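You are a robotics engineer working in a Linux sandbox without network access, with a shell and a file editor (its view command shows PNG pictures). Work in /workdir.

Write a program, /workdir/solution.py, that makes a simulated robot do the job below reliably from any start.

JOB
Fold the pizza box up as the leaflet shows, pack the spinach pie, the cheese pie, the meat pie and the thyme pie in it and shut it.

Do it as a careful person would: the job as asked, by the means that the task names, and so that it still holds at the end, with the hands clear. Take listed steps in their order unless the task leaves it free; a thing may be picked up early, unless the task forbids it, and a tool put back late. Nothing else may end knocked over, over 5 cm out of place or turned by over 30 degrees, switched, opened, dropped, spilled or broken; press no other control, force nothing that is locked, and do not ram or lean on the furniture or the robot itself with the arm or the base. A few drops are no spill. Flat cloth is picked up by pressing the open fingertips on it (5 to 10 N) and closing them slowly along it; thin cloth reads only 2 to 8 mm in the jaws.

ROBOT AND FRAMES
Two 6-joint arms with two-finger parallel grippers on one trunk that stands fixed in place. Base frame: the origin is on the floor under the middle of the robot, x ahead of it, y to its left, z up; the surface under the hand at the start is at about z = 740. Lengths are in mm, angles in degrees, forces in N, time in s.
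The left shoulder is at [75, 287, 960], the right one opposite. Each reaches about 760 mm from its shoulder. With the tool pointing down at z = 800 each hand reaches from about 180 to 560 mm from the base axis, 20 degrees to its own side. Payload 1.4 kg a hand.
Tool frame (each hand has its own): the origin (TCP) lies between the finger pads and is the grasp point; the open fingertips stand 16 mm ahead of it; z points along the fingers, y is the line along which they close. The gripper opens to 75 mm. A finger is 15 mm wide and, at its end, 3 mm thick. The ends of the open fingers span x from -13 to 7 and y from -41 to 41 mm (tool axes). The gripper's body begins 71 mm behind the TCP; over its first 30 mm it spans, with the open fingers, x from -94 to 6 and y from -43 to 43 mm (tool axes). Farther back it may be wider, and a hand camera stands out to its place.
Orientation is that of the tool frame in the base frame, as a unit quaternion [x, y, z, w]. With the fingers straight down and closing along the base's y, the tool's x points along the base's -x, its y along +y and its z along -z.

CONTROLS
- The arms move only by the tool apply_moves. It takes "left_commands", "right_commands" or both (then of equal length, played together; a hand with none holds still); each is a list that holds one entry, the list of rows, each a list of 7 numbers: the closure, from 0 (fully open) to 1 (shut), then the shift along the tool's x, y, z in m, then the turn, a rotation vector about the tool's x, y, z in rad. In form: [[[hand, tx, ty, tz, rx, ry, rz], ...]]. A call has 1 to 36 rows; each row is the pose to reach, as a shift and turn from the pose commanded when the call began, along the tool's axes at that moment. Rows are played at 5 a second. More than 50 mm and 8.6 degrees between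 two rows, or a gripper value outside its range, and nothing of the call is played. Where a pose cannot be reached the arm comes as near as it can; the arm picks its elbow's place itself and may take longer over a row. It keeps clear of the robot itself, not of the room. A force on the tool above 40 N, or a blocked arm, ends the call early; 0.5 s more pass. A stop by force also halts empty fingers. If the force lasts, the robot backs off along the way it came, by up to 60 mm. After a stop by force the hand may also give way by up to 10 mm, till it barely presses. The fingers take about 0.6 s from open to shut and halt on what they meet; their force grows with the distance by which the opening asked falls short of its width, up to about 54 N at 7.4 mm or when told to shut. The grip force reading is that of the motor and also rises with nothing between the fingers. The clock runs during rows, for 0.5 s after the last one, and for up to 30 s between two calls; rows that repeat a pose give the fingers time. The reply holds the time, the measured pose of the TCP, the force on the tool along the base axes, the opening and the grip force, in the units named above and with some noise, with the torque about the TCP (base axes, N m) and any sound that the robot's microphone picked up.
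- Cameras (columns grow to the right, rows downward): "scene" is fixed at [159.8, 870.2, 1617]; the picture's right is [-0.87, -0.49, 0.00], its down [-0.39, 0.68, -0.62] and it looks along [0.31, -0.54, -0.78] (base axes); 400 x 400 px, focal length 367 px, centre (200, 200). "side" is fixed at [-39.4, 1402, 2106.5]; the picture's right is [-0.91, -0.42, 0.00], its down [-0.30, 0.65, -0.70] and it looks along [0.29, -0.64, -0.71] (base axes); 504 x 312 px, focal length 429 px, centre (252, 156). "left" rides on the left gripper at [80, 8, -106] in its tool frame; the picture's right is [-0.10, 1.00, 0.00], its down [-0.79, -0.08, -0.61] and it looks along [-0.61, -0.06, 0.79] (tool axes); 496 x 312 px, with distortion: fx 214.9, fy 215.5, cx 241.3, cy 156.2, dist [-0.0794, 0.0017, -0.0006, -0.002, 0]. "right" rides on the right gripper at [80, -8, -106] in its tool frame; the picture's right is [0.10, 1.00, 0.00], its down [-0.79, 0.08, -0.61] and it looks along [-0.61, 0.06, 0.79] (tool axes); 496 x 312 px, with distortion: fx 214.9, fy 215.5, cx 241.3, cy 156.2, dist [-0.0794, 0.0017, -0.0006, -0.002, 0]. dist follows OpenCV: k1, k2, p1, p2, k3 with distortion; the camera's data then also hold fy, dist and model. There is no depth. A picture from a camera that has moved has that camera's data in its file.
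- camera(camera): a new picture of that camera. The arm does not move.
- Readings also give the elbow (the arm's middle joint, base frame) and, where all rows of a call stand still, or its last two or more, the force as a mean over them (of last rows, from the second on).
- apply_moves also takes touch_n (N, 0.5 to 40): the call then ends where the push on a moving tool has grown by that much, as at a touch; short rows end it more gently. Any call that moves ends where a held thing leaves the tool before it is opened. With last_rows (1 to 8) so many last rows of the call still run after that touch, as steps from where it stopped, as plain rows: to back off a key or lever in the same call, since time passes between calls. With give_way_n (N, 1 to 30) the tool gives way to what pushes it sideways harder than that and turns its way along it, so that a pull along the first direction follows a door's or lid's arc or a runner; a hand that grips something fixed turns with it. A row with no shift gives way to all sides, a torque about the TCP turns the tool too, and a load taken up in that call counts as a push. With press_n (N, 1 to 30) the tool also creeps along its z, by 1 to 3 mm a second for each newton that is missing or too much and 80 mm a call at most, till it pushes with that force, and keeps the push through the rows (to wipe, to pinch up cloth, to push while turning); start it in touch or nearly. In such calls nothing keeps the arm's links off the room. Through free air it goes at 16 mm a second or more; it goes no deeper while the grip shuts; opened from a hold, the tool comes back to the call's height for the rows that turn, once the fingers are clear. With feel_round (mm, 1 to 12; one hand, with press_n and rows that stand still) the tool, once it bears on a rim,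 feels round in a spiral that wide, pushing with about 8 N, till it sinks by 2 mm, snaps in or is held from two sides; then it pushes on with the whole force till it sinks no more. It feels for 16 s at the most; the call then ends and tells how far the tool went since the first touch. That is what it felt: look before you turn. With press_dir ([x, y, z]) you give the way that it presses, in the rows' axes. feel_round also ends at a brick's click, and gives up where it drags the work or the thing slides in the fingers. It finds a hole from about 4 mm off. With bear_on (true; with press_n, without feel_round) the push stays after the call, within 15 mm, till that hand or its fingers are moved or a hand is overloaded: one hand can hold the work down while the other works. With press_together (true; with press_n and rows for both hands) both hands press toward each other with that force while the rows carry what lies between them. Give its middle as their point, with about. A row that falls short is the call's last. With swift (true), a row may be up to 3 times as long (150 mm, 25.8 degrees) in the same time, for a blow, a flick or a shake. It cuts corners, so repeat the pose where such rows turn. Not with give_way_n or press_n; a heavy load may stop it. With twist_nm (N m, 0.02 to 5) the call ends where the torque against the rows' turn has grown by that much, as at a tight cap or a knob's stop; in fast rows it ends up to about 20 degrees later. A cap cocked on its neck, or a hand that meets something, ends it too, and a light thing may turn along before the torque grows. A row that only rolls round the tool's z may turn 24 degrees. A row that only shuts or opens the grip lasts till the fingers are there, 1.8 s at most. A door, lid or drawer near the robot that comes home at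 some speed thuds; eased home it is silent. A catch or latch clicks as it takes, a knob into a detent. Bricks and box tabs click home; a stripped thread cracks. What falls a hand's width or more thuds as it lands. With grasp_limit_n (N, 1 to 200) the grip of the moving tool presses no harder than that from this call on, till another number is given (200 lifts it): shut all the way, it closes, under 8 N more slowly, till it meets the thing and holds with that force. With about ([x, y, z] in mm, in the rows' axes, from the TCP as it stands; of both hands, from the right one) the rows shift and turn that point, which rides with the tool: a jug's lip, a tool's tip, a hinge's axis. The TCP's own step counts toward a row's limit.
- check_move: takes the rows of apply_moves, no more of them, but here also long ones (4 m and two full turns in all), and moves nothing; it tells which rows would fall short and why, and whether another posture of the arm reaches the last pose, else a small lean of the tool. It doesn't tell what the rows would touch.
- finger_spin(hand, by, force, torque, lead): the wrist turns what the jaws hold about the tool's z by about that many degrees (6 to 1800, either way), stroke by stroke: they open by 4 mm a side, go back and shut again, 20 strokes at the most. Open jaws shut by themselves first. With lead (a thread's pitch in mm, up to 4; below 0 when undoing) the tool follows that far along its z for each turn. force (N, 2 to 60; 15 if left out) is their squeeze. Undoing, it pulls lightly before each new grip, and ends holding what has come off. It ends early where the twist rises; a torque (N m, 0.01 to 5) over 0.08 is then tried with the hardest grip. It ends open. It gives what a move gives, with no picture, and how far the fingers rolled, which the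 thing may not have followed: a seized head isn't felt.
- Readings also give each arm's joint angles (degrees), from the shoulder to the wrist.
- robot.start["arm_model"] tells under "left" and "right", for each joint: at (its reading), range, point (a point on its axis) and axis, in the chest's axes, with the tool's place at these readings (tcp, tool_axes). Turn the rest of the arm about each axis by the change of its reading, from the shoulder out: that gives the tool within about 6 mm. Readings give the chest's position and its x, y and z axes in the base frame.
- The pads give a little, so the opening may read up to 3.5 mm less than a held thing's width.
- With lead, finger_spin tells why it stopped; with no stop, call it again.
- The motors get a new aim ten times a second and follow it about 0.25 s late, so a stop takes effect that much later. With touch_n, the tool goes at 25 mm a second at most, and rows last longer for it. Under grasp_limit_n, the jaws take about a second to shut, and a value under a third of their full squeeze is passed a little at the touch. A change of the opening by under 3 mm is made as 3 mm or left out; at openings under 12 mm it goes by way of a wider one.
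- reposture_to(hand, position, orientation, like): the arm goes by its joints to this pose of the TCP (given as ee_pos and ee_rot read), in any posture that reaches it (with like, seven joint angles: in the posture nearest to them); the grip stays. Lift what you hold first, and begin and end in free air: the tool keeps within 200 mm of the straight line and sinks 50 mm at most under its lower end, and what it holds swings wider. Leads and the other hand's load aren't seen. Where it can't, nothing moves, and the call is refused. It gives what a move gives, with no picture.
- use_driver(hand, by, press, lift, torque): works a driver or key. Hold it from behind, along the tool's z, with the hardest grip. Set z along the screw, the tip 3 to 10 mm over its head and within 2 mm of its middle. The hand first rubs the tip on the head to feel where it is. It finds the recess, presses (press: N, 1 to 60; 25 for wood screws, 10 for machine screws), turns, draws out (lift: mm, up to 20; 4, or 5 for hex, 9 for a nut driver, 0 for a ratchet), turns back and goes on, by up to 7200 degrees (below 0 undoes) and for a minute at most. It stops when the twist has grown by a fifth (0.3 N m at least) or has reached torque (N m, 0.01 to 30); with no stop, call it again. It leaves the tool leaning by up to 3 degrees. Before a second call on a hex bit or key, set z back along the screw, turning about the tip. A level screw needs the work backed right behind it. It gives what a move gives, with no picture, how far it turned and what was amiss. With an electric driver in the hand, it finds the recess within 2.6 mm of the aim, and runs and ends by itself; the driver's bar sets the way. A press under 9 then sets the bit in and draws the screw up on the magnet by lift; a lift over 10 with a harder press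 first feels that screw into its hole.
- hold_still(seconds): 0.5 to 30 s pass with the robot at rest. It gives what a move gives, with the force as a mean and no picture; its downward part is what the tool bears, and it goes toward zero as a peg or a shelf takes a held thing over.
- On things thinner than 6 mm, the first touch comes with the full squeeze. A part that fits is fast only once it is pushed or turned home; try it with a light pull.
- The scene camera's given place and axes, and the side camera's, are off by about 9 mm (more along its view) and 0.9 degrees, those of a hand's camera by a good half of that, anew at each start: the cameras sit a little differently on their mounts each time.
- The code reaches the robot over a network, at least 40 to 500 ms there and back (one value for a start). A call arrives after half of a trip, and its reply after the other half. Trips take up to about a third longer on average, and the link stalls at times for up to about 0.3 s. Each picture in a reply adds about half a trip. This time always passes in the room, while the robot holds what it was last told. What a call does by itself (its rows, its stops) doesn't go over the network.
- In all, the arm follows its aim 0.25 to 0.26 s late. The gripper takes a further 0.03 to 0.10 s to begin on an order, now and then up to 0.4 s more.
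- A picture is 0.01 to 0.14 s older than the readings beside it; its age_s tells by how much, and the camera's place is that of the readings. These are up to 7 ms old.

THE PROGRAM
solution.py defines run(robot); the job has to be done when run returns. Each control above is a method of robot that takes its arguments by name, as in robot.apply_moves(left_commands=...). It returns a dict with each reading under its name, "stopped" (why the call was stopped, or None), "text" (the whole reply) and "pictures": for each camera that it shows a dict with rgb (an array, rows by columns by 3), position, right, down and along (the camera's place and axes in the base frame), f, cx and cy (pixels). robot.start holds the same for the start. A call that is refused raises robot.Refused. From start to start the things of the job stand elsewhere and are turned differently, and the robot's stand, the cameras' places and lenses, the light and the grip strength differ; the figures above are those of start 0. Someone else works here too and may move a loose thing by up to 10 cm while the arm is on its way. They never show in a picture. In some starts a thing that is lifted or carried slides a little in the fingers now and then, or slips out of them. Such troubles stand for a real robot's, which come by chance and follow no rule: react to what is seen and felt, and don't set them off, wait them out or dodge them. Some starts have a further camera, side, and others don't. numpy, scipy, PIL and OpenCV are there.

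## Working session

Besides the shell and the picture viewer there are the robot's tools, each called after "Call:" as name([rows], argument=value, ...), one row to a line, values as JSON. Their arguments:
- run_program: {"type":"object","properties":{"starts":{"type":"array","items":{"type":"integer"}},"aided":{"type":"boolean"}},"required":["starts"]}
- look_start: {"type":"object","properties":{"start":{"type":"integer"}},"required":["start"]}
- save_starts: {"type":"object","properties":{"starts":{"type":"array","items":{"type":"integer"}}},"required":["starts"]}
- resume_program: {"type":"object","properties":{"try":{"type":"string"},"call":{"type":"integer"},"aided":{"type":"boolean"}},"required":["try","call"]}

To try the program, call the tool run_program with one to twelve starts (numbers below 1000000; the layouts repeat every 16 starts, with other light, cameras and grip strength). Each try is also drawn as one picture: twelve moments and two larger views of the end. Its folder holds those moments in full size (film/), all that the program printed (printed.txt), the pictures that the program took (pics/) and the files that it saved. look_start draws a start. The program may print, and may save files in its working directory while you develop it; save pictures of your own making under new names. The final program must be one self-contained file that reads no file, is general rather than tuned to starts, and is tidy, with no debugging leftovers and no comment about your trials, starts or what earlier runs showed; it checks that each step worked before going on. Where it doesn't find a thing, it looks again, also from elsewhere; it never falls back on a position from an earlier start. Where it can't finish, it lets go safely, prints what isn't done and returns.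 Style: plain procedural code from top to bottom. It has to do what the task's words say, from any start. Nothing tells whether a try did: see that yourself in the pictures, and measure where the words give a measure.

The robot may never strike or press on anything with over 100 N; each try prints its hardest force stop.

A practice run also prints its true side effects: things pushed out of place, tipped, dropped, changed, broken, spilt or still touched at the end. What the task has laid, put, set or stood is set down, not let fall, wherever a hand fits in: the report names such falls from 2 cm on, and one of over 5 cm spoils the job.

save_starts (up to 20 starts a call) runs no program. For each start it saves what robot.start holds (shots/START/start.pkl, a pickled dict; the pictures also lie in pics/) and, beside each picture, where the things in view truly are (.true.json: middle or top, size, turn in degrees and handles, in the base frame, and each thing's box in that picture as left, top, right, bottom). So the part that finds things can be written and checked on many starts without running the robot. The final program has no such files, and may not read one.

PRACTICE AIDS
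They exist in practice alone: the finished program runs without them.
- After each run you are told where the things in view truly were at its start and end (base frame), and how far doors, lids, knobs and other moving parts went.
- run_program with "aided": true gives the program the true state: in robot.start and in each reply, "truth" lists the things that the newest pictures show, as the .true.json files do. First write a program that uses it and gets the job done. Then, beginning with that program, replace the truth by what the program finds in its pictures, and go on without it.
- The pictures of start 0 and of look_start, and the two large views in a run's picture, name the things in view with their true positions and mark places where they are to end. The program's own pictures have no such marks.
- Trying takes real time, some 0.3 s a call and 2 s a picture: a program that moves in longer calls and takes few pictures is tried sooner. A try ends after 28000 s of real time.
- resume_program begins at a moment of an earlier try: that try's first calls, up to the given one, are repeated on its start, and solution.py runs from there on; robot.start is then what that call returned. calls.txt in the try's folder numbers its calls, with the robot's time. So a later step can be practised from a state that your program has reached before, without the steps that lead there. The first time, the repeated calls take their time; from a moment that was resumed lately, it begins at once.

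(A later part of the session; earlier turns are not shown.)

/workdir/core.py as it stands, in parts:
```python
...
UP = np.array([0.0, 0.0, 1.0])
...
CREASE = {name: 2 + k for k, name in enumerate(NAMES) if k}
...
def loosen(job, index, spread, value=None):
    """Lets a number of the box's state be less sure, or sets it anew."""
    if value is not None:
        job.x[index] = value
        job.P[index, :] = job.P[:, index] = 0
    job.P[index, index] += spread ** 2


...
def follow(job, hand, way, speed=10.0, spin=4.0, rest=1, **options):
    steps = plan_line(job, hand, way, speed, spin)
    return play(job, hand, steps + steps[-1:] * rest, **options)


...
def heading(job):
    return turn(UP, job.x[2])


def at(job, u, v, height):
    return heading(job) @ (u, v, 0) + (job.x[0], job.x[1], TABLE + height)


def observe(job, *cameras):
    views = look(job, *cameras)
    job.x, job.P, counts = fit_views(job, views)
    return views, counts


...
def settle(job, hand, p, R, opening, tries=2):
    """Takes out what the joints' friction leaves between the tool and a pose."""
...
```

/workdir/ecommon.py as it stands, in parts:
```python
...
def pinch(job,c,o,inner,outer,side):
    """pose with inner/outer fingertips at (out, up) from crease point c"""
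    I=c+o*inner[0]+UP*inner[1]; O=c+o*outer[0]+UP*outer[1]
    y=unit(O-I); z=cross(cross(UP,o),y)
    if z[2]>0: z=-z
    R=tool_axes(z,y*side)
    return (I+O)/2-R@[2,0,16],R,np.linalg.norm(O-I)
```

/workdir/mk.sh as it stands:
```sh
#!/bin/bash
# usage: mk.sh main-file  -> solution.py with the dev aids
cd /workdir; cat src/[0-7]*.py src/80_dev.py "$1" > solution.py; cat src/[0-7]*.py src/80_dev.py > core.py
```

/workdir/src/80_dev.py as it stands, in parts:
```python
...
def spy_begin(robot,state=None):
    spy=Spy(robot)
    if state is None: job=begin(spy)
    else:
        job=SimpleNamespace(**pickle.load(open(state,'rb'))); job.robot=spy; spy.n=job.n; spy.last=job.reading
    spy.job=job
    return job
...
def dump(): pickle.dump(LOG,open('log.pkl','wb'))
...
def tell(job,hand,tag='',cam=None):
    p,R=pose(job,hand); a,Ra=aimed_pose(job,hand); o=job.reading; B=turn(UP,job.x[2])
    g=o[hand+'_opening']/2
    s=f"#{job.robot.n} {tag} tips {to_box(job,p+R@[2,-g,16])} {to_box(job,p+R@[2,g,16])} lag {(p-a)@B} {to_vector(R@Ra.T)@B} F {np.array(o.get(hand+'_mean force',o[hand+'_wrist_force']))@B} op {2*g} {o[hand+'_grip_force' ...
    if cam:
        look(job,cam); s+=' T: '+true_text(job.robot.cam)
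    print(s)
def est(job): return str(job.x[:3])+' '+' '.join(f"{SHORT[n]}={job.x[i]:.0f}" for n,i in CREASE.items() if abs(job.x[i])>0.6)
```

```bash
cd /workdir; cat src/30_see.py
```

```text
# ---------------------------------------------------------------- seeing
# One estimate with its covariance holds the box, both arms' errors and the fixed cameras' errors.

BOX = slice(0, 17)
PART = {"left": slice(17, 45), "right": slice(45, 73), "scene": slice(73, 79), "side": slice(79, 85)}
FIXED_SPREAD = np.array([8, 8, 8, 0.7, 0.7, 0.7])
PICTURE_SPREAD = np.array([0.6, 0.6, 0.6, 0.15, 0.15, 0.2])
TIP_CORNER = np.array([[6.5, -40.0, 15.0], [6.5, 40.0, 15.0]])


def project(view, points):
    d = (points - view.eye) @ view.R
    x, y = d[..., 0] / np.maximum(d[..., 2], 1), d[..., 1] / np.maximum(d[..., 2], 1)
    k1, k2, p1, p2, k3 = view.dist
    r2 = np.minimum(x * x + y * y, 4)
    radial = 1 + r2 * (k1 + r2 * (k2 + r2 * k3))
    u = x * radial + 2 * p1 * x * y + p2 * (r2 + 2 * x * x)
    v = y * radial + 2 * p2 * x * y + p1 * (r2 + 2 * y * y)
    return np.stack([u, v], -1) * view.focal + view.centre, d[..., 2]


def sample(image, pixels):
    pixels = pixels.astype(np.float32)
    return cv2.remap(image, pixels[..., 0], pixels[..., 1], cv2.INTER_LINEAR,
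                     borderMode=cv2.BORDER_CONSTANT, borderValue=(np.nan,) * 3)


def make_view(job, camera, picture):
    rgb = cv2.GaussianBlur(picture["rgb"].astype(np.float32), (0, 0), 0.6)
    view = SimpleNamespace(
        camera=camera, rgb=rgb, light=rgb.max(2), tan=(rgb[..., 0] - rgb[..., 2]) / (rgb[..., 0] + rgb[..., 2] + 10),
        told_eye=np.array(picture["position"]), dist=picture.get("dist", np.zeros(5)),
        told_R=Rotation.from_matrix(np.array([picture[k] for k in ("right", "down", "along")]).T).as_matrix(),
        focal=np.array([picture["f"], picture.get("fy", picture["f"])]),
        centre=np.array([picture["cx"], picture["cy"]]), q={hand: job.q[hand].copy() for hand in HANDS},
        opening={hand: job.reading[hand + "_opening"] for hand in HANDS})
    aim_view(job, view, job.x)
    return view


def aim_view(job, view, x, jitter=np.zeros(6)):
    """Sets where the camera truly was, given the estimate x."""
    errors = x[PART[view.camera]]
    if view.camera in HANDS:
        arm, q = job.arm[view.camera], view.q[view.camera]
        told_p, told_R = forward(arm, q)[:2]
        view.tool_p, view.tool_R = true_forward(arm, errors, q)[:2]
        view.eye = view.tool_p + view.tool_R @ ((view.told_eye - told_p) @ told_R + errors[MOUNT][:3])
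        view.R = view.tool_R @ from_vector(errors[MOUNT][3:]) @ told_R.T @ view.told_R
    else:
        view.eye, view.R = view.told_eye + errors[:3], from_vector(errors[3:]) @ view.told_R
    view.eye, view.R = view.eye + jitter[:3], from_vector(jitter[3:]) @ view.R


def camera_effects(job, view, x):
    """Shift and turn of the camera for a unit of each number of the estimate."""
    effects = np.zeros((6, len(x)))
    if view.camera in HANDS:
        own = error_effects(job.arm[view.camera], x[PART[view.camera]], view.q[view.camera], view.eye)
        own[:, MOUNT] = np.kron(np.eye(2), view.tool_R)
        effects[:, PART[view.camera]] = own
    else:
        effects[:, PART[view.camera]] = np.eye(6)
    return effects


def pixel_slopes(view, points, normals):
    """Pixels that each point moves along its normal for a mm along each axis."""
    here = project(view, points)[0]
    return np.stack([((project(view, points + 0.1 * step)[0] - here) * normals).sum(1) * 10 for step in np.eye(3)], 1)


def camera_rows(view, points, slopes):
    return -np.hstack([slopes, np.radians(cross(points - view.eye, slopes))])


def box_rows(frames, panel, points, slopes):
    pivots = placed(frames, np.arange(1, len(NAMES)), np.array([(*PANELS[n][1], 0) for n in NAMES[1:]], float))
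    axes = np.einsum("nij,nj->ni", frames[0][1:], np.array([(*PANELS[n][2], 0) for n in NAMES[1:]], float))
    folds = (cross(axes, points[:, None] - pivots) * slopes[:, None]).sum(2) * CARRIES[panel]
    heading = (cross(UP, points - frames[1][0]) * slopes).sum(1)
    return np.c_[slopes[:, :2], np.radians(heading), np.radians(folds)]


def arm_capsules(job, hand, q):
    p, R, points, _ = true_forward(job.arm[hand], job.x[PART[hand]], q)
    tool = np.array([[-44, 0, -200], [-44, 0, -90], [-40, 0, -60], [0, 0, 0], [-20, 0, -100], [85, 0, -105]]) @ R.T + p
    return [(points[0], points[1], 60), (points[1], points[2], 55), (points[2], points[3], 55),
            (points[3], points[4], 55), (tool[0], tool[1], 50), (tool[2], tool[3], 45), (tool[4], tool[5], 20)]


def behind_arms(job, view, points):
    hidden = np.zeros(len(points), bool)
    rays, far = unit(points - view.eye), np.linalg.norm(points - view.eye, axis=1)
    for hand in HANDS:
        for a, b, radius in arm_capsules(job, hand, view.q[hand])[:3 if hand == view.camera else 7]:
            centres = np.linspace(a, b, 8) - view.eye
            along = np.clip(rays @ centres.T, 0, far[:, None])
            hidden |= ((centres ** 2).sum(1) - 2 * along * (rays @ centres.T) + along ** 2 < radius ** 2).any(1)
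    return hidden


def seen_edges(job, view, frames):
    """Points of the box's outline against its background, with their pixels and outward normals."""
    k = EDGE_PANEL
    points = placed(frames, k, EDGE_POINT)
    way = np.einsum("nij,nj->ni", frames[0][k], EDGE_WAY)
    face = frames[0][k][:, :, 2]
    out = unit(cross(points - view.eye, way))
    out *= np.sign((out * cross(way, face)).sum(1))[:, None]
    points = points + HALF_CARD * face * np.sign((out * face).sum(1))[:, None]
    pixels, depth = project(view, points)
    height, width = view.tan.shape
    ok = (depth > 40) & (pixels > 3).all(1) & (pixels < (width - 4, height - 4)).all(1)
    for gap in (1.0, 6.0):
        ok[ok] = np.isinf(first_card(frames, view.eye, points[ok] + gap * out[ok])[0])
    ok[ok] = ~behind_arms(job, view, points[ok])
    k, points, way, out, pixels = k[ok], points[ok], way[ok], out[ok], pixels[ok]
    normals = unit((project(view, points + way)[0] - pixels)[:, ::-1] * (1, -1))
    normals *= np.sign(((project(view, points + out)[0] - pixels) * normals).sum(1))[:, None]
    return k, points, pixels, normals


def find_edges(view, pixels, normals, reach):
    """How far along each normal the card's colour ends, and whether it is seen to."""
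    steps = np.arange(-np.max(reach) - 3, np.max(reach) + 3.01, 0.5)
    line = pixels[:, None] + steps[None, :, None] * normals[:, None]
    tan, light = sample(view.tan, line), sample(view.light, line)
    fall = np.nan_to_num(tan[:, :-12] + tan[:, 2:-10] - tan[:, 12:] - tan[:, 10:-2]) / 2
    fall[~(np.minimum(light[:, :-12], light[:, 12:]) > 65) | (np.abs(steps[6:-6]) > reach[:, None])] = 0
    best, rows = np.argmax(np.minimum(fall, 0.16 + 0.1 * fall) - 0.04 * np.abs(steps[6:-6]) / reach[:, None], 1), np.arange(len(fall))
    part = tan[rows[:, None], best[:, None] + np.arange(13)]
    share = np.clip((part - part[:, -1:]) / (part[:, :1] - part[:, -1:] + 1e-6), 0, 1)
    shift = steps[best] + (share.sum(1) - 0.5) * 0.5
    return np.nan_to_num(shift), (fall[rows, best] > 0.09) & np.isfinite(shift)


def fit_views(job, views, reaches=(24, 24, 16, 10, 6, 4, 3, 3)):
    """Fits the estimate to the box's edges in these views. Gives it, its covariance and the share of edges met."""
    size, extra = len(job.x), 6 * len(views)
    prior = np.r_[job.x, np.zeros(extra)]
    P = np.diag(np.r_[np.zeros(size), np.tile(PICTURE_SPREAD ** 2, len(views))])
    P[:size, :size] = job.P
    known = np.linalg.inv(P)
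    x, fitted = prior.copy(), P
    for reach in reaches:
        frames, blocks = panel_frames(x[BOX]), []
        for i, view in enumerate(views):
            own = slice(size + 6 * i, size + 6 * i + 6)
            aim_view(job, view, x[:size], x[own])
            panel, points, pixels, normals = seen_edges(job, view, frames)
            if not len(panel):
                continue
            slopes = pixel_slopes(view, points, normals)
            J = np.zeros((len(panel), len(x)))
            J[:, own] = camera_rows(view, points, slopes)
            J[:, :size] = J[:, own] @ camera_effects(job, view, x[:size])
            J[:, BOX] = box_rows(frames, panel, points, slopes)
            window = np.clip(3 * np.sqrt(((J @ P) * J).sum(1)), 3, reach)
            shift, found = find_edges(view, pixels, normals, window)
            noise = np.hypot(0.4, 0.5 * np.linalg.norm(slopes, axis=1))
            lit = sample(view.light, pixels[:, None])[:, 0] > 65
            blocks.append((J, shift, found, np.maximum(noise, window / 6), panel, lit))
        if not blocks:
            return job.x, job.P, np.zeros((len(NAMES), 2))
        J, shift, found, noise, panel, lit = (np.concatenate(part) for part in zip(*blocks))
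        step = np.zeros(len(x))
        for _ in range(6):
            weight = found / (noise ** 2 + (shift - J @ step) ** 2 / 2) / 6
            info = known + J.T @ (J * weight[:, None])
            step = np.linalg.solve(info, J.T @ (weight * shift) + known @ (prior - x))
        x, fitted = x + step, np.linalg.inv(info)
    met = found & (np.abs(shift - J @ step) < 2.5 * noise)
    counts = np.c_[np.bincount(panel, met, len(NAMES)), np.bincount(panel, lit | met, len(NAMES))]
    for i, view in enumerate(views):
        aim_view(job, view, x[:size], x[size + 6 * i:size + 6 * i + 6])
    return x[:size], fitted[:size, :size], counts


def measure(job, rows, misses, noise):
    """Takes linear measurements into the estimate."""
    rows = np.atleast_2d(rows)
    gain = job.P @ rows.T @ np.linalg.inv(rows @ job.P @ rows.T + np.diag(np.ones(len(rows)) * noise ** 2))
    job.x = job.x + gain @ np.atleast_1d(misses)
    job.P = job.P - gain @ rows @ job.P
    job.P = (job.P + job.P.T) / 2


def fingertip_pixels(view):
    """The ends of the two open fingers in a hand's picture, or None where they don't stand out."""
    tips = []
    for left, right in ((140, 215), (265, 345)):
        light = cv2.resize(view.light[95:200, left:right], None, fx=4, fy=4, interpolation=cv2.INTER_LINEAR)
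        level, dark = np.percentile(light[:240], 70), np.percentile(light[320:], 25)
        for _ in range(2):
            labels = cv2.connectedComponents((light < min((level + dark) / 2, dark + 60)).astype(np.uint8))[1]
            if not labels[340:].any():
                return None
            finger = labels == np.bincount(labels[340:][labels[340:] > 0]).argmax()
            top = np.nonzero(finger.any(1))[0][0]
            if not 16 <= top < 300 or not 12 < finger[top + 6].sum() < 32 or not 40 < finger[top + 60].sum() < 100:
                return None
            column = np.nonzero(finger[top + 6])[0].mean()
            level = np.median(light[top - 16:top - 8, max(int(column) - 12, 0):int(column) + 12])
        tips.append(((column + 0.5) / 4 - 0.5 + left, top / 4 - 0.5 + 95))
    return np.array(tips) if 100 < tips[1][0] - tips[0][0] < 142 else None


def learn_mount(job, view):
    """Learns from the fingertips in its picture how a hand's camera sits on the hand."""
    tips = fingertip_pixels(view) if view.opening[view.camera] > 74 else None
    if tips is None:
        return False
    aim_view(job, view, job.x)
    points = np.repeat(TIP_CORNER @ view.tool_R.T + view.tool_p, 2, 0)
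    normals = np.tile(np.eye(2), (2, 1))
    rows = np.zeros((4, len(job.x)))
    rows[:, PART[view.camera]][:, MOUNT] = \
        camera_rows(view, points, pixel_slopes(view, points, normals)) @ np.kron(np.eye(2), view.tool_R)
    measure(job, rows, (tips - project(view, points[::2])[0]).ravel(), 0.6)
    return True


def loosen(job, index, spread, value=None):
    """Lets a number of the box's state be less sure, or sets it anew."""
    if value is not None:
        job.x[index] = value
        job.P[index, :] = job.P[:, index] = 0
    job.P[index, index] += spread ** 2


def find_blank(job, view):
    """The flat blank's likeliest x, y and heading in a view, and how well it fits there (1 at best)."""
    cell, corner = 5.0, np.array([-100.0, -600.0])
    grid = np.stack(np.meshgrid(np.arange(220), np.arange(340), indexing="ij"), -1) * cell + corner
    points = np.concatenate([grid, np.full((*grid.shape[:2], 1), TABLE + 3)], -1)
    pixels, depth = project(view, points)
    tan, light = sample(view.tan, pixels), sample(view.light, pixels)
    known = (depth > 50) & (light > 60) & ~behind_arms(job, view, points.reshape(-1, 3)).reshape(depth.shape)
    if known.sum() < 500:
        return np.zeros(3), 0.0
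    pale = np.percentile(tan[known], 15)
    card = np.where(known, np.clip((tan - pale - 0.13) / 0.06, -1, 1), 0).astype(np.float32)
    best = (np.zeros(3), 0.0)
    for heading in np.arange(-60, 61, 2.0):
        shape = np.zeros((181, 181), np.uint8)
        for outline in OUTLINES:
            corners = (outline @ turn(UP, heading)[:2, :2].T / cell + 90)[:, ::-1]
            cv2.fillPoly(shape, [np.round(corners * 16).astype(np.int32)], 1, shift=4)
        rim = cv2.dilate(shape, np.ones((13, 13), np.uint8)) - shape
        pattern = (shape / shape.sum() - rim / rim.sum()).astype(np.float32) / 2
        score = cv2.filter2D(card, -1, pattern, borderType=cv2.BORDER_CONSTANT)
        at = np.unravel_index(score.argmax(), score.shape)
        if score[at] > best[1]:
            best = (np.r_[grid[at], heading], float(score[at]))
    return best
```

```bash
cd /workdir; cat src/40_move.py src/50_steps.py src/80_dev.py ecommon.py e2.py lib0.py
```

```text
# ---------------------------------------------------------------- moving
# Poses are true ones; the estimate of the arm's errors turns them into commands.

def begin(robot):
    start = robot.start
    job = SimpleNamespace(robot=robot, arm={hand: make_arm(start, hand) for hand in HANDS}, q={}, told={}, grip={})
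    job.x = np.r_[np.zeros(17), ARM_MEAN, ARM_MEAN, np.zeros(12)]
    job.P = np.diag(np.r_[30, 30, 4, [0.2] * 14, ARM_SPREAD, ARM_SPREAD, FIXED_SPREAD, FIXED_SPREAD] ** 2)
    note(job, start)
    job.aim = {}
    for hand in HANDS:
        resume(job, hand)
        job.grip[hand] = start[hand + "_opening"]
    return job


def note(job, reply):
    job.reading = reply
    for hand in HANDS:
        q = np.array(reply[hand + "_joint angles"])[JOINTS]
        p, R, points, axes = forward(job.arm[hand], q)
        J = np.radians(cross(axes, p - points)).T
        job.q[hand] = q + J.T @ np.linalg.solve(J @ J.T + 4 * np.eye(3), reply[hand + "_ee_pos"] - p)


def resume(job, hand):
    """Takes the pose that the arm has for the one commanded, as at the start or after a stop."""
    job.aim[hand] = job.q[hand].copy()
    job.told[hand] = forward(job.arm[hand], job.q[hand])[:2]


def pose(job, hand):
    return true_forward(job.arm[hand], job.x[PART[hand]], job.q[hand])[:2]


def aimed_pose(job, hand):
    return true_forward(job.arm[hand], job.x[PART[hand]], job.aim[hand])[:2]


def solve(job, hand, p, R, q=None):
    """The joint readings for a pose, or None if it is out of reach."""
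    q, miss = inverse(job.arm[hand], job.x[PART[hand]], p, R, job.aim[hand] if q is None else q)
    return q if miss < 1 else None


def play(job, hand, steps, **options):
    """Plays a list of (joint readings, opening) as rows. Gives why it was stopped, or None."""
    for first in range(0, len(steps), 36):
        p0, R0 = job.told[hand]
        rows = []
        for q, opening in steps[first:first + 36]:
            p, R = forward(job.arm[hand], q)[:2]
            rows.append([float(np.clip(1 - opening / 75, 0, 1)), *((p - p0) @ R0 / 1000).tolist(),
                         *np.radians(to_vector(R0.T @ R)).tolist()])
        reply = job.robot.apply_moves(**{hand + "_commands": [rows]}, **options)
        note(job, reply)
        job.told[hand], job.aim[hand], job.grip[hand] = (p, R), q, opening
        if reply["stopped"] or "out of reach" in reply["text"]:
            resume(job, hand)
            return reply["stopped"] or "out of reach"
    return None


def plan_line(job, hand, way, speed, spin, origin=None):
    """Steps along straight lines through the poses of way, each (place, axes, opening)."""
    q, before = origin or (job.aim[hand], job.grip[hand])
    p0, R0 = true_forward(job.arm[hand], job.x[PART[hand]], q)[:2]
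    steps = []
    for p, R, opening in way:
        swing = to_vector(R @ R0.T)
        count = int(max(np.linalg.norm(p - p0) / speed, np.linalg.norm(swing) / spin, abs(opening - before) / 15)) + 1
        for share in np.arange(1, count + 1) / count:
            q = solve(job, hand, p0 + share * (p - p0), from_vector(share * swing) @ R0, q)
            if q is None:
                raise Failed("a pose is out of the %s arm's reach" % hand)
            steps.append((q, before + share * (opening - before)))
        p0, R0, before = p, R, opening
    return steps


def follow(job, hand, way, speed=10.0, spin=4.0, rest=1, **options):
    steps = plan_line(job, hand, way, speed, spin)
    return play(job, hand, steps + steps[-1:] * rest, **options)


def swing_to(job, hand, q, opening):
    """Goes by the joints, through free air."""
    arm, q0 = job.arm[hand], job.aim[hand]
    poses = [forward(arm, q0 + share * (q - q0))[:2] for share in np.linspace(0, 1, 11)]
    pace = max(max(np.linalg.norm(b[0] - a[0]) / 40, np.linalg.norm(to_vector(b[1] @ a[1].T)) / 7.5)
               for a, b in zip(poses, poses[1:]))
    count = int(10 * pace) + 1
    steps = [(q0 + (q - q0) * (i + 1) / count, opening) for i in range(count)]
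    return play(job, hand, steps + steps[-1:] * 2)


def look(job, *cameras):
    return [make_view(job, camera, job.robot.camera(camera=camera)["pictures"][camera]) for camera in cameras]


# ---------------------------------------------------------------- steps

def heading(job):
    return turn(UP, job.x[2])


def at(job, u, v, height):
    return heading(job) @ (u, v, 0) + (job.x[0], job.x[1], TABLE + height)


def observe(job, *cameras):
    views = look(job, *cameras)
    job.x, job.P, counts = fit_views(job, views)
    return views, counts


def view_pose(job, target, distance, azimuth, lean):
    """A pose whose camera sees the target in the free half of its picture."""
    R = heading(job) @ turn(UP, azimuth) @ turn((0, 1, 0), -lean) @ np.diag([-1.0, 1.0, -1.0])
    return target - R @ (distance * unit([-0.28, 0, 0.96]) + (80, 0, -106)), R


def go(job, hand, p, R, opening):
    q = solve(job, hand, p, R, MID_JOINTS * 1.0)
    if q is None:
        raise Failed("a pose is out of the %s arm's reach" % hand)
    return swing_to(job, hand, q, opening)


def settle(job, hand, p, R, opening, tries=2):
    """Takes out what the joints' friction leaves between the tool and a pose."""
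    for _ in range(tries):
        now, axes = pose(job, hand)
        if np.linalg.norm(now - p) < 1.0 and np.linalg.norm(to_vector(R @ axes.T)) < 0.6:
            break
        aim, aim_axes = aimed_pose(job, hand)
        follow(job, hand, [(aim + p - now, R @ axes.T @ aim_axes, opening)])


# ---- development aids
import pickle, os
np.set_printoptions(precision=1,suppress=True,linewidth=220)
TRUE_NAME={'pizza box '+a:b for a,b in {'left side':'near side','right side':'far side','left front ear':'near front ear','right front ear':'far front ear','left back ear':'near back ear','right back ear':'far back ear','front wall':'front','wall top':'top','inner wall':'inner','back wall':'back','lid':'lid','left lid wing':'near wing','right lid wing':'far wing','lid flap':'flap'}.items()}
SHORT={n:(''.join(w[0] for w in n.split()) if ' ' in n else n) for n in NAMES}
LOG=[]
def true_text(reply,skip0=True):
    T=reply.get('truth') or []
    return ' '.join(f"{SHORT[TRUE_NAME[t['name']]]}={t['now']:.0f}" for t in T if t['name'] in TRUE_NAME and (abs(t['now'])>0.6 or not skip0))+' |'+' '.join(f" {t['centre']} {t['yaw']} tilt {t['tilt']}" for t in T if t['name']=='pizza box')
class Spy:
    def __init__(s,robot): s.r=robot; s.start=robot.start; s.Refused=robot.Refused; s.n=0; s.last=robot.start; s.job=None; s.truth={}
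    def __getattr__(s,name):
        def call(**kw):
            o=getattr(s.r,name)(**kw); s.n+=1
            if name=='camera':
                for t in o.get('truth') or []: s.truth[t['name']]=t
                LOG.append(dict(n=s.n,cam=kw['camera'],pic=o['pictures'][kw['camera']],read={k:v for k,v in s.last.items() if k not in('pictures','text')},truth=o.get('truth'),x=None if s.job is None else s.job.x.copy(),P=None if s.job is None else s.job.P.astype(np.float32)))
                s.cam=o
            elif 'left_ee_pos' in o:
                s.last=o
                extra=[l for l in o['text'].split('\n') if l.split(':')[0] not in o or 'sound' in l or 'heard' in l]
                if o['stopped'] or extra: print('   #%d'%s.n,o['stopped'],extra)
            return o
        return call
def spy_begin(robot,state=None):
    spy=Spy(robot)
    if state is None: job=begin(spy)
    else:
        job=SimpleNamespace(**pickle.load(open(state,'rb'))); job.robot=spy; spy.n=job.n; spy.last=job.reading
    spy.job=job
    return job
def keep(job,tag=''):
    d={k:v for k,v in vars(job).items() if k!='robot'}; d['n']=job.robot.n; d['reading']={k:v for k,v in job.reading.items() if k!='pictures'}
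    pickle.dump(d,open(f'state_{job.robot.n}.pkl','wb')); print('== kept',job.robot.n,tag)
def dump(): pickle.dump(LOG,open('log.pkl','wb'))
def to_box(job,p): return (p-[job.x[0],job.x[1],TABLE])@turn(UP,job.x[2])
def tell(job,hand,tag='',cam=None):
    p,R=pose(job,hand); a,Ra=aimed_pose(job,hand); o=job.reading; B=turn(UP,job.x[2])
    g=o[hand+'_opening']/2
    s=f"#{job.robot.n} {tag} tips {to_box(job,p+R@[2,-g,16])} {to_box(job,p+R@[2,g,16])} lag {(p-a)@B} {to_vector(R@Ra.T)@B} F {np.array(o.get(hand+'_mean force',o[hand+'_wrist_force']))@B} op {2*g} {o[hand+'_grip_force']}"
    if cam:
        look(job,cam); s+=' T: '+true_text(job.robot.cam)
    print(s)
def est(job): return str(job.x[:3])+' '+' '.join(f"{SHORT[n]}={job.x[i]:.0f}" for n,i in CREASE.items() if abs(job.x[i])>0.6)


def start_up(job):
    st=job.robot.start
    v=[make_view(job,c,st['pictures'][c]) for c in('scene','left')]
    job.x[:3]=find_blank(job,v[0])[0]
    job.x,job.P,c=fit_views(job,v[:1])
    for (u,vv,d,az,lean) in [(0,60,330,0,5),(0,200,300,50,0),(0,-60,300,-60,0),(-40,30,260,-90,10),(-40,30,260,90,10)]:
        go(job,'left',*view_pose(job,at(job,u,vv,0),d,az,lean),75)
        views=look(job,'left'); m=learn_mount(job,views[0])
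        job.x,job.P,c=fit_views(job,views); print(m,c.sum(0),est(job),job.x[PART['left']][MOUNT])
def pinch(job,c,o,inner,outer,side):
    """pose with inner/outer fingertips at (out, up) from crease point c"""
    I=c+o*inner[0]+UP*inner[1]; O=c+o*outer[0]+UP*outer[1]
    y=unit(O-I); z=cross(cross(UP,o),y)
    if z[2]>0: z=-z
    R=tool_axes(z,y*side)
    return (I+O)/2-R@[2,0,16],R,np.linalg.norm(O-I)
def start_up(job):
    st=job.robot.start
    v=[make_view(job,c,st['pictures'][c]) for c in('scene','left')]
    job.x[:3]=find_blank(job,v[0])[0]
    job.x,job.P,c=fit_views(job,v[:1])
    for (u,vv,d,az,lean) in [(0,60,330,0,5),(0,200,300,50,0),(0,-60,300,-60,0),(-40,30,260,-90,10),(-40,30,260,90,10)]:
        go(job,'left',*view_pose(job,at(job,u,vv,0),d,az,lean),75)
        views=look(job,'left'); m=learn_mount(job,views[0])
        job.x,job.P,c=fit_views(job,views); print(m,c.sum(0),est(job),job.x[PART['left']][MOUNT])
def pinch(job,c,o,inner,outer,side):
    """pose with inner/outer fingertips at (out, up) from crease point c"""
    I=c+o*inner[0]+UP*inner[1]; O=c+o*outer[0]+UP*outer[1]
    y=unit(O-I); z=cross(cross(UP,o),y)
    if z[2]>0: z=-z
    R=tool_axes(z,y*side)
    return (I+O)/2-R@[2,0,16],R,np.linalg.norm(O-I)
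def run(robot):
    job=spy_begin(robot,'/workdir/runs/006_start9/state_16.pkl'); h='left'
    try:
        B=heading(job); D=5
        for top in (25,40,55,70):
            c=at(job,-96.5,0,0); o=-B[:,0]; a=14
            p,R,g=pinch(job,c,o,(-a,3),(74.9-a,0),1)
            follow(job,h,[(p+UP*12,R,g)],rest=2); settle(job,h,p+UP*12,R,g); loosen(job,0,3); loosen(job,CREASE['near side'],10); observe(job,'left','scene'); print(est(job))
            c=at(job,-96.5,0,0); p,R,g=pinch(job,c,o,(-a,3),(74.9-a,0),1)
            follow(job,h,[(p-UP*D,R,g)],speed=5,rest=2); tell(job,h,'down')
            p,R,g=pinch(job,c,o,(-a,3),(53.2,0),1)
            follow(job,h,[(p-UP*D,R,0)],speed=2,rest=4,grasp_limit_n=6); tell(job,h,'squeeze','scene')
            way=[]
            for phi in np.arange(5,top+1,5):
                r=53.2
                p,R,g=pinch(job,c,o,(-a,3),(r*np.cos(np.radians(phi)),r*np.sin(np.radians(phi))),1)
                way.append((p-UP*D,R,0))
            follow(job,h,way,speed=3,spin=2,rest=2); tell(job,h,'arc%d'%phi,'scene'); look(job,'left')
            follow(job,h,[(p+UP*5,R,75)],speed=2,spin=2,rest=2); tell(job,h,'open','scene')
            follow(job,h,[(p+UP*40,R,75)],rest=2); tell(job,h,'up','scene')
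    finally: dump()
import numpy as np, pickle, json, glob
from scipy.spatial.transform import Rotation as Rot
def load(i):
    return pickle.load(open(f'/workdir/shots/{i}/start.pkl','rb'))
def truth(i):
    th={}
    for f in glob.glob(f'/workdir/shots/{i}/pics/*.true.json'):
        for t in json.load(open(f))['things']: th[t['name']]=t
    return th
def ray(p,u,v):
    return p['along']+p['right']*(u-p['cx'])/p['f']+p['down']*(v-p['cy'])/p['f']
def hit(p,u,v,z):
    d=ray(p,u,v); return p['position']+d*(z-p['position'][2])/d[2]
import cv2
def proj(p,X):
    X=np.asarray(X,float); d=X-p['position']; z=d@p['along']; x=d@p['right']/z; y=d@p['down']/z
    if 'dist' in p:
        k1,k2,p1,p2,k3=p['dist']; r2=np.minimum(x*x+y*y,4); f=1+k1*r2+k2*r2*r2+k3*r2**3
        x,y=x*f+2*p1*x*y+p2*(r2+2*x*x), y*f+p1*(r2+2*y*y)+2*p2*x*y
    return np.stack([p['cx']+p['f']*x,p['cy']+p.get('fy',p['f'])*y],-1),z
def rect(p,c,yaw,u0,u1,v0,v1,s,z=743):
    U,V=np.meshgrid(np.arange(u0,u1,1/s),np.arange(v0,v1,1/s),indexing='ij')
    a=np.radians(yaw); X=np.stack([c[0]+U*np.cos(a)-V*np.sin(a),c[1]+U*np.sin(a)+V*np.cos(a),0*U+z],-1)
    uv,zz=proj(p,X); uv[zz<10]=-10
    return cv2.remap(p['rgb'],uv[...,0].astype(np.float32),uv[...,1].astype(np.float32),cv2.INTER_CUBIC)
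def save(n,im): cv2.imwrite('/workdir/v/'+n+'.png',np.ascontiguousarray(im[...,::-1]))
def mosaic(ims,nc):
    ims=list(ims)
    while len(ims)%nc: ims.append(np.zeros_like(ims[0]))
    return np.vstack([np.hstack(ims[i:i+nc]) for i in range(0,len(ims),nc)])
def log(run): return pickle.load(open(glob.glob(f'/workdir/runs/{run:03d}_*/log.pkl')[0],'rb'))
def logs(run,start): return pickle.load(open(f'/workdir/runs/{run:03d}_start{start}/log.pkl','rb'))
def boxpose(i):
    th=truth(i); from boxm import PANELS
    loc={'pizza box':(0,0),'pizza box inner wall':(0,-187.6),'pizza box wall top':(0,-158.2),'pizza box front wall':(0,-128.3),'pizza box left side':(-123.1,0),'pizza box right side':(123.1,0),'pizza box back wall':(0,128.1),'pizza box left front ear':(-123,-127.6),'pizza box right front ear':(123,-127.6),'pizza box left back ear':(-123,127.5),'pizza box right back ear':(123,127.5)}
    A=np.array([loc[n] for n in loc if n in th]);B=np.array([th[n]['centre'][:2] for n in loc if n in th])
    a=(A-A.mean(0))@[1,1j];b=(B-B.mean(0))@[1,1j];z=(b*a.conj()).sum();z/=abs(z)
    c=B.mean(0)@[1,1j]-z*(A.mean(0)@[1,1j])
    return dict(x=c.real,y=c.imag,yaw=np.degrees(np.angle(z)))
```

```bash
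cd /workdir; ls runs runs/007_start9 runs/007_start9/film; cat runs/007_start9/printed.txt | head -40; cat runs/006_start9/printed.txt | head -60
```

```text
runs:
002_start0
003_start9
004_start9
005_start10
005_start8
005_start9
006_start9
007_start9

runs/007_start9:
calls.txt
film
film.png
log.pkl
pics
printed.txt
solution.py

runs/007_start9/film:
00_0s.png
01_12s.png
02_30s.png
03_37s.png
04_44s.png
05_50s.png
06_60s.png
07_65s.png
08_74s.png
09_82s.png
10_90s.png
11_95s.png
[367.5 167.7   0.5] ns=1
#22 down tips [-82.   -0.4   3.3] [-157.    -0.7    0.1] lag [ 0.4 -0.5  5.2] [-0.2 -0.1  0.1] F [-0.2  2.5 10.2] op 75.0 0.0
#23 squeeze tips [-88.5  -1.3   2.4] [-150.   -1.    0.] lag [-3.  -1.   4.7] [-0.4  0.4 -0.3] F [-2.8  2.2 10.1] op 61.5 3.5 T:  | [359.0, 180.0, 741.0] 1.0 tilt 0
#25 arc25 tips [-107.1   -0.3    5.9] [-121.4   -0.3   10.4] lag [-0.7 -0.3  0.4] [0.1 0.  0. ] F [-0.6  0.  -0.4] op 15.0 0.0 T: ns=1 | [359.0, 180.0, 741.0] 1.0 tilt 0
#28 open tips [-79.3   0.4   4.4] [-150.8    0.4   27.1] lag [-1.3  0.4 -2. ] [ 0.1  0.2 -0.2] F [-0.5  0.4 -0.2] op 75.0 0.1 T: ns=1 | [359.0, 180.0, 741.0] 1.0 tilt 0
#30 up tips [-80.3   0.3  38.9] [-151.7    0.3   61.8] lag [-2.3  0.3 -2.4] [ 0.2  0.4 -0.2] F [ 0.2  0.3 -1. ] op 75.0 0.0 T: ns=1 | [359.0, 180.0, 741.0] 1.0 tilt 0
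[367.2 167.1   0.5] ns=3
#36 down tips [-82.   -0.3   3.3] [-156.9   -0.4    0.1] lag [ 0.5 -0.3  5.2] [-0.1 -0.1 -0.1] F [-0.3  2.7  9.8] op 75.0 0.1
#37 squeeze tips [-88.8  -0.9   2.3] [-150.    -0.8    0.2] lag [-3.1 -0.8  4.7] [-0.2  0.5 -0.2] F [-3.5  2.6 11.1] op 61.2 4.6 T: ns=1 | [359.0, 179.0, 741.0] 1.0 tilt 0
#39 arc40 tips [-109.6   -0.4   13.7] [-109.6   -0.4   13.7] lag [ 0.2 -0.4  0.2] [ 0.1 -0.3 -0.2] F [-1.7 -0.1  0.7] op 0.0 0.1 T:  | [360.0, 179.0, 741.0] 1.0 tilt 0
#42 open tips [-79.5  -0.6   3.1] [-144.3   -0.4   40.7] lag [-1.9 -0.6 -1.8] [ 0.1  0.4 -0.3] F [ 0.2 -0.2 -0.6] op 74.9 0.0 T:  | [360.0, 179.0, 742.0] 1.0 tilt 0
#44 up tips [-79.7  -0.2  37.9] [-144.6   -0.1   75.4] lag [-2.2 -0.1 -2. ] [-0.1  0.3 -0.2] F [ 0.2  0.3 -0.7] op 74.9 0.0 T:  | [360.0, 179.0, 742.0] 1.0 tilt 0
[367.4 166.7   0.5] ns=2
#50 down tips [-81.8  -0.9   3.2] [-156.6   -1.2    0.1] lag [ 0.7 -0.9  5.1] [-0.3 -0.1  0.1] F [-0.6  2.7 10.2] op 74.9 0.2
#51 squeeze tips [-88.1  -1.5   2.4] [-150.1   -1.6    0.3] lag [-2.8 -1.5  4.8] [-0.3  0.6 -0. ] F [-3.7  3.1 11.8] op 62.1 7.2 T:  | [359.0, 179.0, 741.0] 0.0 tilt 0
#53 arc55 tips [-104.7    0.1   18.1] [-104.7    0.1   18.1] lag [-0.   0.  -0.1] [ 0.4 -0.5  0.1] F [-1.4  0.2  0.6] op 0.0 46.4 T:  | [358.0, 179.0, 741.0] 0.0 tilt 0
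#56 open tips [-81.5   0.6   2.5] [-135.9    0.5   53.8] lag [-3.7  0.6 -0.3] [0. 1. 0.] F [ 0.8 -0.3 -0.4] op 74.8 0.0 T:  | [358.0, 179.0, 741.0] 0.0 tilt 0
#58 up tips [-77.8   0.1  35.7] [-133.     0.1   86.2] lag [-0.6  0.1 -2.3] [-0.1  0.   0. ] F [ 0.5 -0.1 -0.8] op 74.8 0.1 T:  | [358.0, 179.0, 741.0] 0.0 tilt 0
[365.7 166.2   0.4] ns=2
#63 down tips [-81.8  -1.1   3. ] [-156.5   -1.4    0.1] lag [ 0.8 -1.1  5. ] [-0.3  0.1  0. ] F [-0.2  1.5  7.9] op 74.8 0.0
#64 squeeze tips [-87.8  -1.7   2.5] [-150.7   -1.6    0.1] lag [-3.1 -1.5  4.8] [-0.4  0.4 -0.3] F [-2.6  1.6  9.1] op 63.0 7.6 T:  | [357.0, 178.0, 741.0] 0.0 tilt 0
Traceback (most recent call last):
  File "solution.py", line 703, in run
    follow(job,h,way,speed=3,spin=2,rest=2); tell(job,h,'arc%d'%phi,'scene'); look(job,'left')
    ~~~~~~^^^^^^^^^^^^^^^^^^^^^^^^^^^^^^^^^
  File "solution.py", line 566, in follow
    steps = plan_line(job, hand, way, speed, spin)
  File "solution.py", line 559, in plan_line
    raise Failed("a pose is out of the %s arm's reach" % hand)
<run_path>.Failed: a pose is out of the left arm's reach
True [198. 200.] [363.7 165.4   0.6]  [ 0.6 -0.3 -1.   0.1 -0.2 -0. ]
True [158. 160.] [367.7 167.2   0.7]  [ 0.1 -0.4 -1.1  0.  -0.1 -0. ]
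True [132. 133.] [367.9 168.8   0.6]  [ 0.6 -0.9 -1.1 -0.1 -0.3 -0.1]
False [137. 138.] [367.5 168.9   0.6]  [ 1.4 -0.9 -0.4 -0.1 -0.7 -0.1]
True [180. 187.] [367.6 168.2   0.6]  [ 1.3 -1.5 -0.2 -0.3 -0.8 -0.2]
#13 touch tips [19.2 -1.7 13.2] [-55.8  -1.9  12.5] lag [1.7 0.1 1.9] [ 0.3 -0.5  0.2] F [0.2 0.  0.2] op 75.0 0.1
#14 touch tips [18.8 -1.6  4.7] [-56.2  -1.9   4.3] lag [1.3 0.2 1.5] [ 0.3 -0.3  0.2] F [-0.3 -0.   0.5] op 75.0 0.0
#15 touch tips [19.4 -1.8  1.7] [-55.6  -2.1   1.2] lag [ 1.9 -0.1  6.4] [ 0.3 -0.4  0.2] F [0.1 1.2 5.9] op 75.0 0.0
== kept 16 
#19 above tips [-82.1   0.4  15.5] [-157.     0.4   12.1] lag [-1.1  0.1  0.1] [-0.   0.1 -0.1] F [-0.5  0.3  0.1] op 75.0 0.0
[367.4 168.2   0.6] 
#21 down tips [-81.9  -0.2   3.1] [-156.7   -0.2   -0.1] lag [ 0.7 -0.2  8. ] [-0.5 -0.1 -0.1] F [-0.5  3.9 17.1] op 74.9 0.0 T:  | [359.0, 180.0, 741.0] 1.0 tilt 0
#23 squeeze tips [-85.3  -0.1   2.1] [-150.    -0.2    0.1] lag [-3.2 -0.2  7.6] [-0.4  0.9  0.1] F [-5.7  3.9 18.4] op 64.7 8.1 T:  | [358.0, 180.0, 741.0] 0.0 tilt 0
#25 arc6 tips [-86.5  -0.1   2.1] [-149.4   -0.1    4.8] lag [-4.3 -0.1  7.4] [-0.4  0.5 -0. ] F [-3.7  2.2 11.1] op 63.0 8.1 T: ns=6 | [359.0, 180.0, 741.0] 1.0 tilt 0
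#28 arc12 tips [-86.   -0.7   2.2] [-148.2   -0.5   10. ] lag [-3.8 -0.7  7.6] [-0.2  0.6 -0.1] F [-3.4  2.5 10.6] op 62.7 6.5 T: ns=12 | [359.0, 180.0, 741.0] 1.0 tilt 0
#31 arc20 tips [-85.8  -0.7   2. ] [-145.6   -0.6   16.3] lag [-3.3 -0.7  7.3] [-0.3  0.7  0. ] F [-2.   1.4  7.7] op 61.4 0.1 T:  | [359.0, 180.0, 741.0] 1.0 tilt 0
#34 arc30 tips [-86.1  -0.3   2. ] [-143.2   -0.1   24.7] lag [-4.  -0.2  7.7] [-0.4  0.9 -0.1] F [-1.5  1.1  6.2] op 61.4 0.1 T:  | [359.0, 180.0, 741.0] 1.0 tilt 0
#37 arc40 tips [-86.1  -0.3   2. ] [-136.8   -0.3   30.7] lag [-3.2 -0.4  7.2] [-0.1  0.7  0. ] F [-0.7  0.6  4.5] op 58.3 0.0 T:  | [359.0, 180.0, 741.0] 1.0 tilt 0
#40 open tips [-85.8  -0.2   1.7] [-149.6    0.    40.6] lag [-9.  -0.1 11.8] [-0.3  2.6 -0. ] F [0.  0.4 5.9] op 74.7 0.0 T:  | [359.0, 180.0, 741.0] 1.0 tilt 0
#42 up tips [-77.4  -0.5  36.9] [-143.    -0.3   73.3] lag [-2.1 -0.5 -2. ] [-0.3  0.3 -0.1] F [-0.3 -0.2 -0.7] op 75.0 0.1 T:  | [359.0, 180.0, 741.0] 1.0 tilt 0
```

View /workdir/start0/pics/000_scene.png

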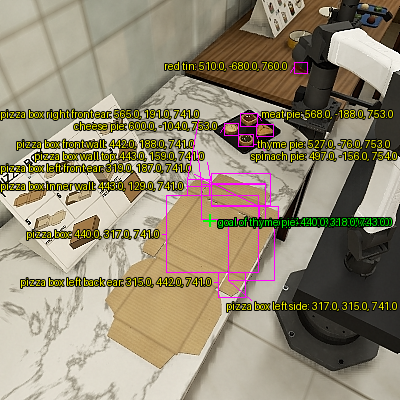

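```bash
cd /workdir; sed -i 's/={t\[.now.\]:.0f}"/={t['"'"'now'"'"']:.1f}"/' src/80_dev.py; grep -n "now" src/80_dev.py | cut -c1-200
cat > e3.py <<'EOF'
def run(robot):
    job=spy_begin(robot,'/workdir/runs/006_start9/state_16.pkl'); h='left'
    try:
        B=heading(job); D=14; r=53.2
        phi0=0
        for top in (20,30,42,55):
            c=at(job,-96.5,0,0); o=-B[:,0]; a=14
            p,R,g=pinch(job,c,o,(-a,3),(74.9-a,0),1)
            follow(job,h,[(p+UP*12,R,g)],rest=2); settle(job,h,p+UP*12,R,g); loosen(job,0,3); loosen(job,CREASE['near side'],10); observe(job,'left','scene'); print(est(job))
            c=at(job,-96.5,0,0); p,R,g=pinch(job,c,o,(-a,3),(74.9-a,0),1)
            follow(job,h,[(p-UP*3,R,g)],speed=5,rest=1)
            p,R,g=pinch(job,c,o,(-a,3),(53.2,0),1)
            follow(job,h,[(p-UP*3-o*3,R,g-9)],speed=2,rest=3,grasp_limit_n=5); tell(job,h,'squeeze')
            follow(job,h,[(p-UP*D-o*3,R,g-9)],speed=5,rest=1); tell(job,h,'press')
            for stage in ((5,10),(15,20),(25,30),(36,42),(48,55)):
                if stage[-1]>top: break
                way=[]
                for phi in stage:
                    p,R,g=pinch(job,c,o,(-a,3),(r*np.cos(np.radians(phi)),r*np.sin(np.radians(phi))),1)
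                    way.append((p-UP*D-o*3,R,g-9))
                follow(job,h,way,speed=3,spin=2,rest=1)
                if stage[-1]==top or top==20: tell(job,h,'arc%d'%phi,'scene')
            follow(job,h,[(p+UP*3,R,g-9),(p+UP*6,R,75),(p+UP*40,R,75)],speed=5,spin=2,rest=2); tell(job,h,'up','scene')
    finally: dump()
EOF
cat ecommon.py e3.py > m.py; ./mk.sh m.py
```

```text
9:    return ' '.join(f"{SHORT[TRUE_NAME[t['name']]]}={t['now']:.1f}" for t in T if t['name'] in TRUE_NAME and (abs(t['now'])>0.6 or not skip0))+' |'+' '.join(f" {t['centre']} {t['yaw']} tilt {t['tilt
```

Call:
resume_program(try="runs/006_start9", call=16, aided=true)

```text
start 9: the program ran to its end; ended at 110 s after 55 calls; force stops 0; side effects: none; picture: runs/008_start9/film.png
truly, at the start (base frame, mm): pizza box middle [359.0, 180.0, 741.0], turned 1.0 degrees; spinach pie middle [542.0, -238.0, 754.0], turned 141.0 degrees; pizza box inside top [359.0, 182.0, 743.0], turned 1.0 degrees; cheese pie middle [427.0, -247.0, 753.0], turned -47.0 degrees; meat pie middle [489.0, -181.0, 753.0], turned 132.0 degrees; thyme pie middle [484.0, -300.0, 753.0], turned 145.0 degrees; pizza box left front ear middle [237.0, 51.0, 741.0], turned to -0.0 degrees (shut 90.0, open 0.0); pizza box front wall middle [360.0, 52.0, 741.0], turned to -0.0 degrees (shut 90.0, open 0.0); pizza box wall top middle [361.0, 22.0, 741.0], turned to -0.0 degrees (shut 90.0, open 0.0); pizza box inner wall middle [361.0, -7.0, 741.0], turned to 0.0 degrees (shut 90.0, open 0.0); pizza box left side middle [236.0, 179.0, 741.0], turned to 0.0 degrees (shut 90.0, open 0.0); pizza box right front ear middle [483.0, 54.0, 741.0], turned to -0.0 degrees (shut 90.0, open 0.0); red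 tin middle [410.0, -830.0, 760.0], turned -96.0 degrees; pizza box left back ear middle [235.0, 307.0, 741.0], turned to 0.0 degrees (shut 90.0, open 0.0); pizza box right side middle [482.0, 181.0, 741.0], turned to 0.0 degrees (shut 90.0, open 0.0); pizza box back wall middle [358.0, 308.0, 741.0], turned to -0.0 degrees (shut 90.0, open 0.0)
truly, at the end (base frame, mm): pizza box middle [367.0, 180.0, 741.0], turned 1.0 degrees; spinach pie middle [542.0, -238.0, 754.0], turned 141.0 degrees; pizza box inside top [367.0, 182.0, 743.0], turned 1.0 degrees; cheese pie middle [427.0, -247.0, 753.0], turned -47.0 degrees; meat pie middle [489.0, -181.0, 753.0], turned 132.0 degrees; thyme pie middle [484.0, -300.0, 753.0], turned 145.0 degrees; pizza box left side middle [244.0, 178.0, 742.0], turned to 0.3 degrees (shut 90.0, open 0.0); pizza box left front ear middle [247.0, 50.0, 742.0], turned to 0.0 degrees (shut 90.0, open 0.0); pizza box left back ear middle [242.0, 305.0, 742.0], turned to 0.1 degrees (shut 90.0, open 0.0); pizza box front wall middle [370.0, 52.0, 742.0], turned to 0.0 degrees (shut 90.0, open 0.0); pizza box back wall middle [365.0, 309.0, 742.0], turned to 0.0 degrees (shut 90.0, open 0.0); pizza box wall top middle [371.0, 22.0, 742.0], turned to -0.0 degrees (shut 90.0, open 0.0); pizza box inner wall middle [371.0, -7.0, 742.0], turned to -0.0 degrees (shut 90.0, open 0.0); pizza box right side middle [491.0, 183.0, 741.0], turned to -0.0 degrees (shut 90.0, open 0.0); pizza box left lid wing middle [249.0, 433.0, 742.0], turned to 0.0 degrees (shut 90.0, open 0.0); pizza box right front ear middle [493.0, 56.0, 742.0], turned to 0.1 degrees (shut 90.0, open 0.0)
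truly, parts that move: pizza box left front ear turns from 90 (shut) to 0 (open) degrees: -0 at the start, -0 to -0 on the way, 0 at the end; pizza box front wall turns from 90 (shut) to 0 (open) degrees: -0 at the start, -0 to 0.1 on the way, 0 at the end; pizza box wall top turns from 90 (shut) to 0 (open) degrees: -0 at the start, -0 to -0 on the way, -0 at the end; pizza box inner wall turns from 90 (shut) to 0 (open) degrees: 0 at the start, 0 to 0 on the way, -0 at the end; pizza box left side turns from 90 (shut) to 0 (open) degrees: 0 at the start, 0 to 10.3 on the way, 0.3 at the end; pizza box right front ear turns from 90 (shut) to 0 (open) degrees: -0 at the start, -0 to 0.1 on the way, 0.1 at the end; pizza box left back ear turns from 90 (shut) to 0 (open) degrees: 0 at the start, 0 to 0.1 on the way, 0.1 at the end; pizza box right side turns from 90 (shut) to 0 (open) degrees: 0 at the start, 0 to 0 on the way, -0 at the end
[-0.4  0.6 -0.3] F [-2.6  1.   6.5] op 61.0 3.5
#24 press tips [-88.8  -0.5  -0. ] [-149.8   -0.3   -1.5] lag [-5.8 -0.3 11.7] [-0.4  1.2 -0.3] F [-8.8  6.  27.7] op 61.0 3.4
#25 arc10 tips [-89.8  -2.1   2.2] [-146.7   -1.5    9.1] lag [-5.1 -1.5 13.4] [-1.   1.5 -0.6] F [-3.4  2.9 19.4] op 57.3 0.0 T:  | [362.0, 180.0, 741.0] 1.0 tilt 0
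#27 arc20 tips [-89.2  -2.3   2. ] [-144.6   -2.    16.8] lag [-5.  -2.  12.7] [-0.6  1.5 -0.2] F [-0.9  2.7 14.5] op 57.4 0.1 T:  | [362.0, 180.0, 741.0] 1.0 tilt 0
#29 up tips [-80.4  -0.2  40.3] [-152.7   -0.2   58. ] lag [-1.9 -0.2 -1.5] [-0.1  0.4  0. ] F [ 0.7 -0.2 -1. ] op 74.5 0.0 T:  | [362.0, 180.0, 741.0] 1.0 tilt 0
[370.5 167.5   0.6] ns=2
#36 squeeze tips [-87.7  -2.1   2.2] [-148.6   -1.8    0.2] lag [-4.9 -1.8  2.7] [-0.5  0.7 -0.3] F [-3.   1.2  7.7] op 61.0 6.6
#37 press tips [-88.8  -1.8   0.5] [-149.8   -1.5   -1. ] lag [-5.9 -1.5 12.2] [-0.5  1.1 -0.3] F [-7.4  5.8 27.1] op 61.0 6.3
#40 arc30 tips [-86.9  -2.4   1.8] [-138.8   -2.2   23.4] lag [-3.  -2.  11.6] [-1.1  1.1  0.1] F [-1.6  1.3  9.4] op 56.3 0.0 T:  | [363.0, 180.0, 741.0] 1.0 tilt 0
#42 up tips [-78.2  -0.2  39. ] [-147.9   -0.5   66.7] lag [-0.4 -0.2 -2. ] [-0.3  0.2  0.3] F [ 0.1 -0.2 -0.6] op 75.0 0.1 T:  | [363.0, 180.0, 741.0] 1.0 tilt 0
[370.4 167.3   0.6] ns=1
#48 squeeze tips [-87.5  -1.    2.2] [-148.4   -0.9    0.2] lag [-4.7 -0.8  2.7] [-0.4  0.7 -0.1] F [-3.3  1.   7.2] op 60.9 4.1
#49 press tips [-88.5  -1.    1.1] [-149.3   -0.8   -0.3] lag [-5.5 -0.6 12.9] [-0.9  1.2 -0.2] F [-7.1  4.8 27.2] op 60.8 4.1
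#53 arc42 tips [-88.7  -1.6   1.7] [-133.4   -1.4   30.2] lag [-4.5 -1.3 10.5] [-0.7  1.1  0.2] F [-1.4  0.4  5.1] op 53.0 0.1 T:  | [364.0, 180.0, 741.0] 1.0 tilt 0
#55 up tips [-78.7  -0.1  37.6] [-142.3    0.    76.7] lag [-1.2 -0.  -2.2] [-0.2  0.2 -0.1] F [ 0.2 -0.1 -0.5] op 74.7 0.0 T:  | [364.0, 180.0, 741.0] 1.0 tilt 0
[371.7 167.2   0.6] ns=1
#62 squeeze tips [-89.4  -1.7   2.3] [-146.    -1.5    0.5] lag [-4.4 -1.4  2.9] [-0.5  0.7 -0.2] F [-1.8  0.3  4.5] op 56.6 1.7
#63 press tips [-89.5  -2.3   1.7] [-148.4   -1.9    0.5] lag [-5.4 -1.9 13.6] [-0.8  1.4 -0.4] F [-7.4  5.2 27.3] op 58.9 0.1
#68 arc55 tips [-87.8  -2.1   1.4] [-123.7   -2.1   35.5] lag [-3.8 -1.9  8.9] [-0.5  1.2  0.4] F [ 0.6 -0.6  2.1] op 49.5 0.0 T:  | [367.0, 180.0, 741.0] 1.0 tilt 0
#70 up tips [-79.   -0.8  35.4] [-134.    -0.6   86.4] lag [-1.6 -0.6 -2.5] [-0.2  0.5 -0. ] F [ 0.1  0.2 -0.5] op 75.0 0.0 T:  | [367.0, 180.0, 741.0] 1.0 tilt 0
```

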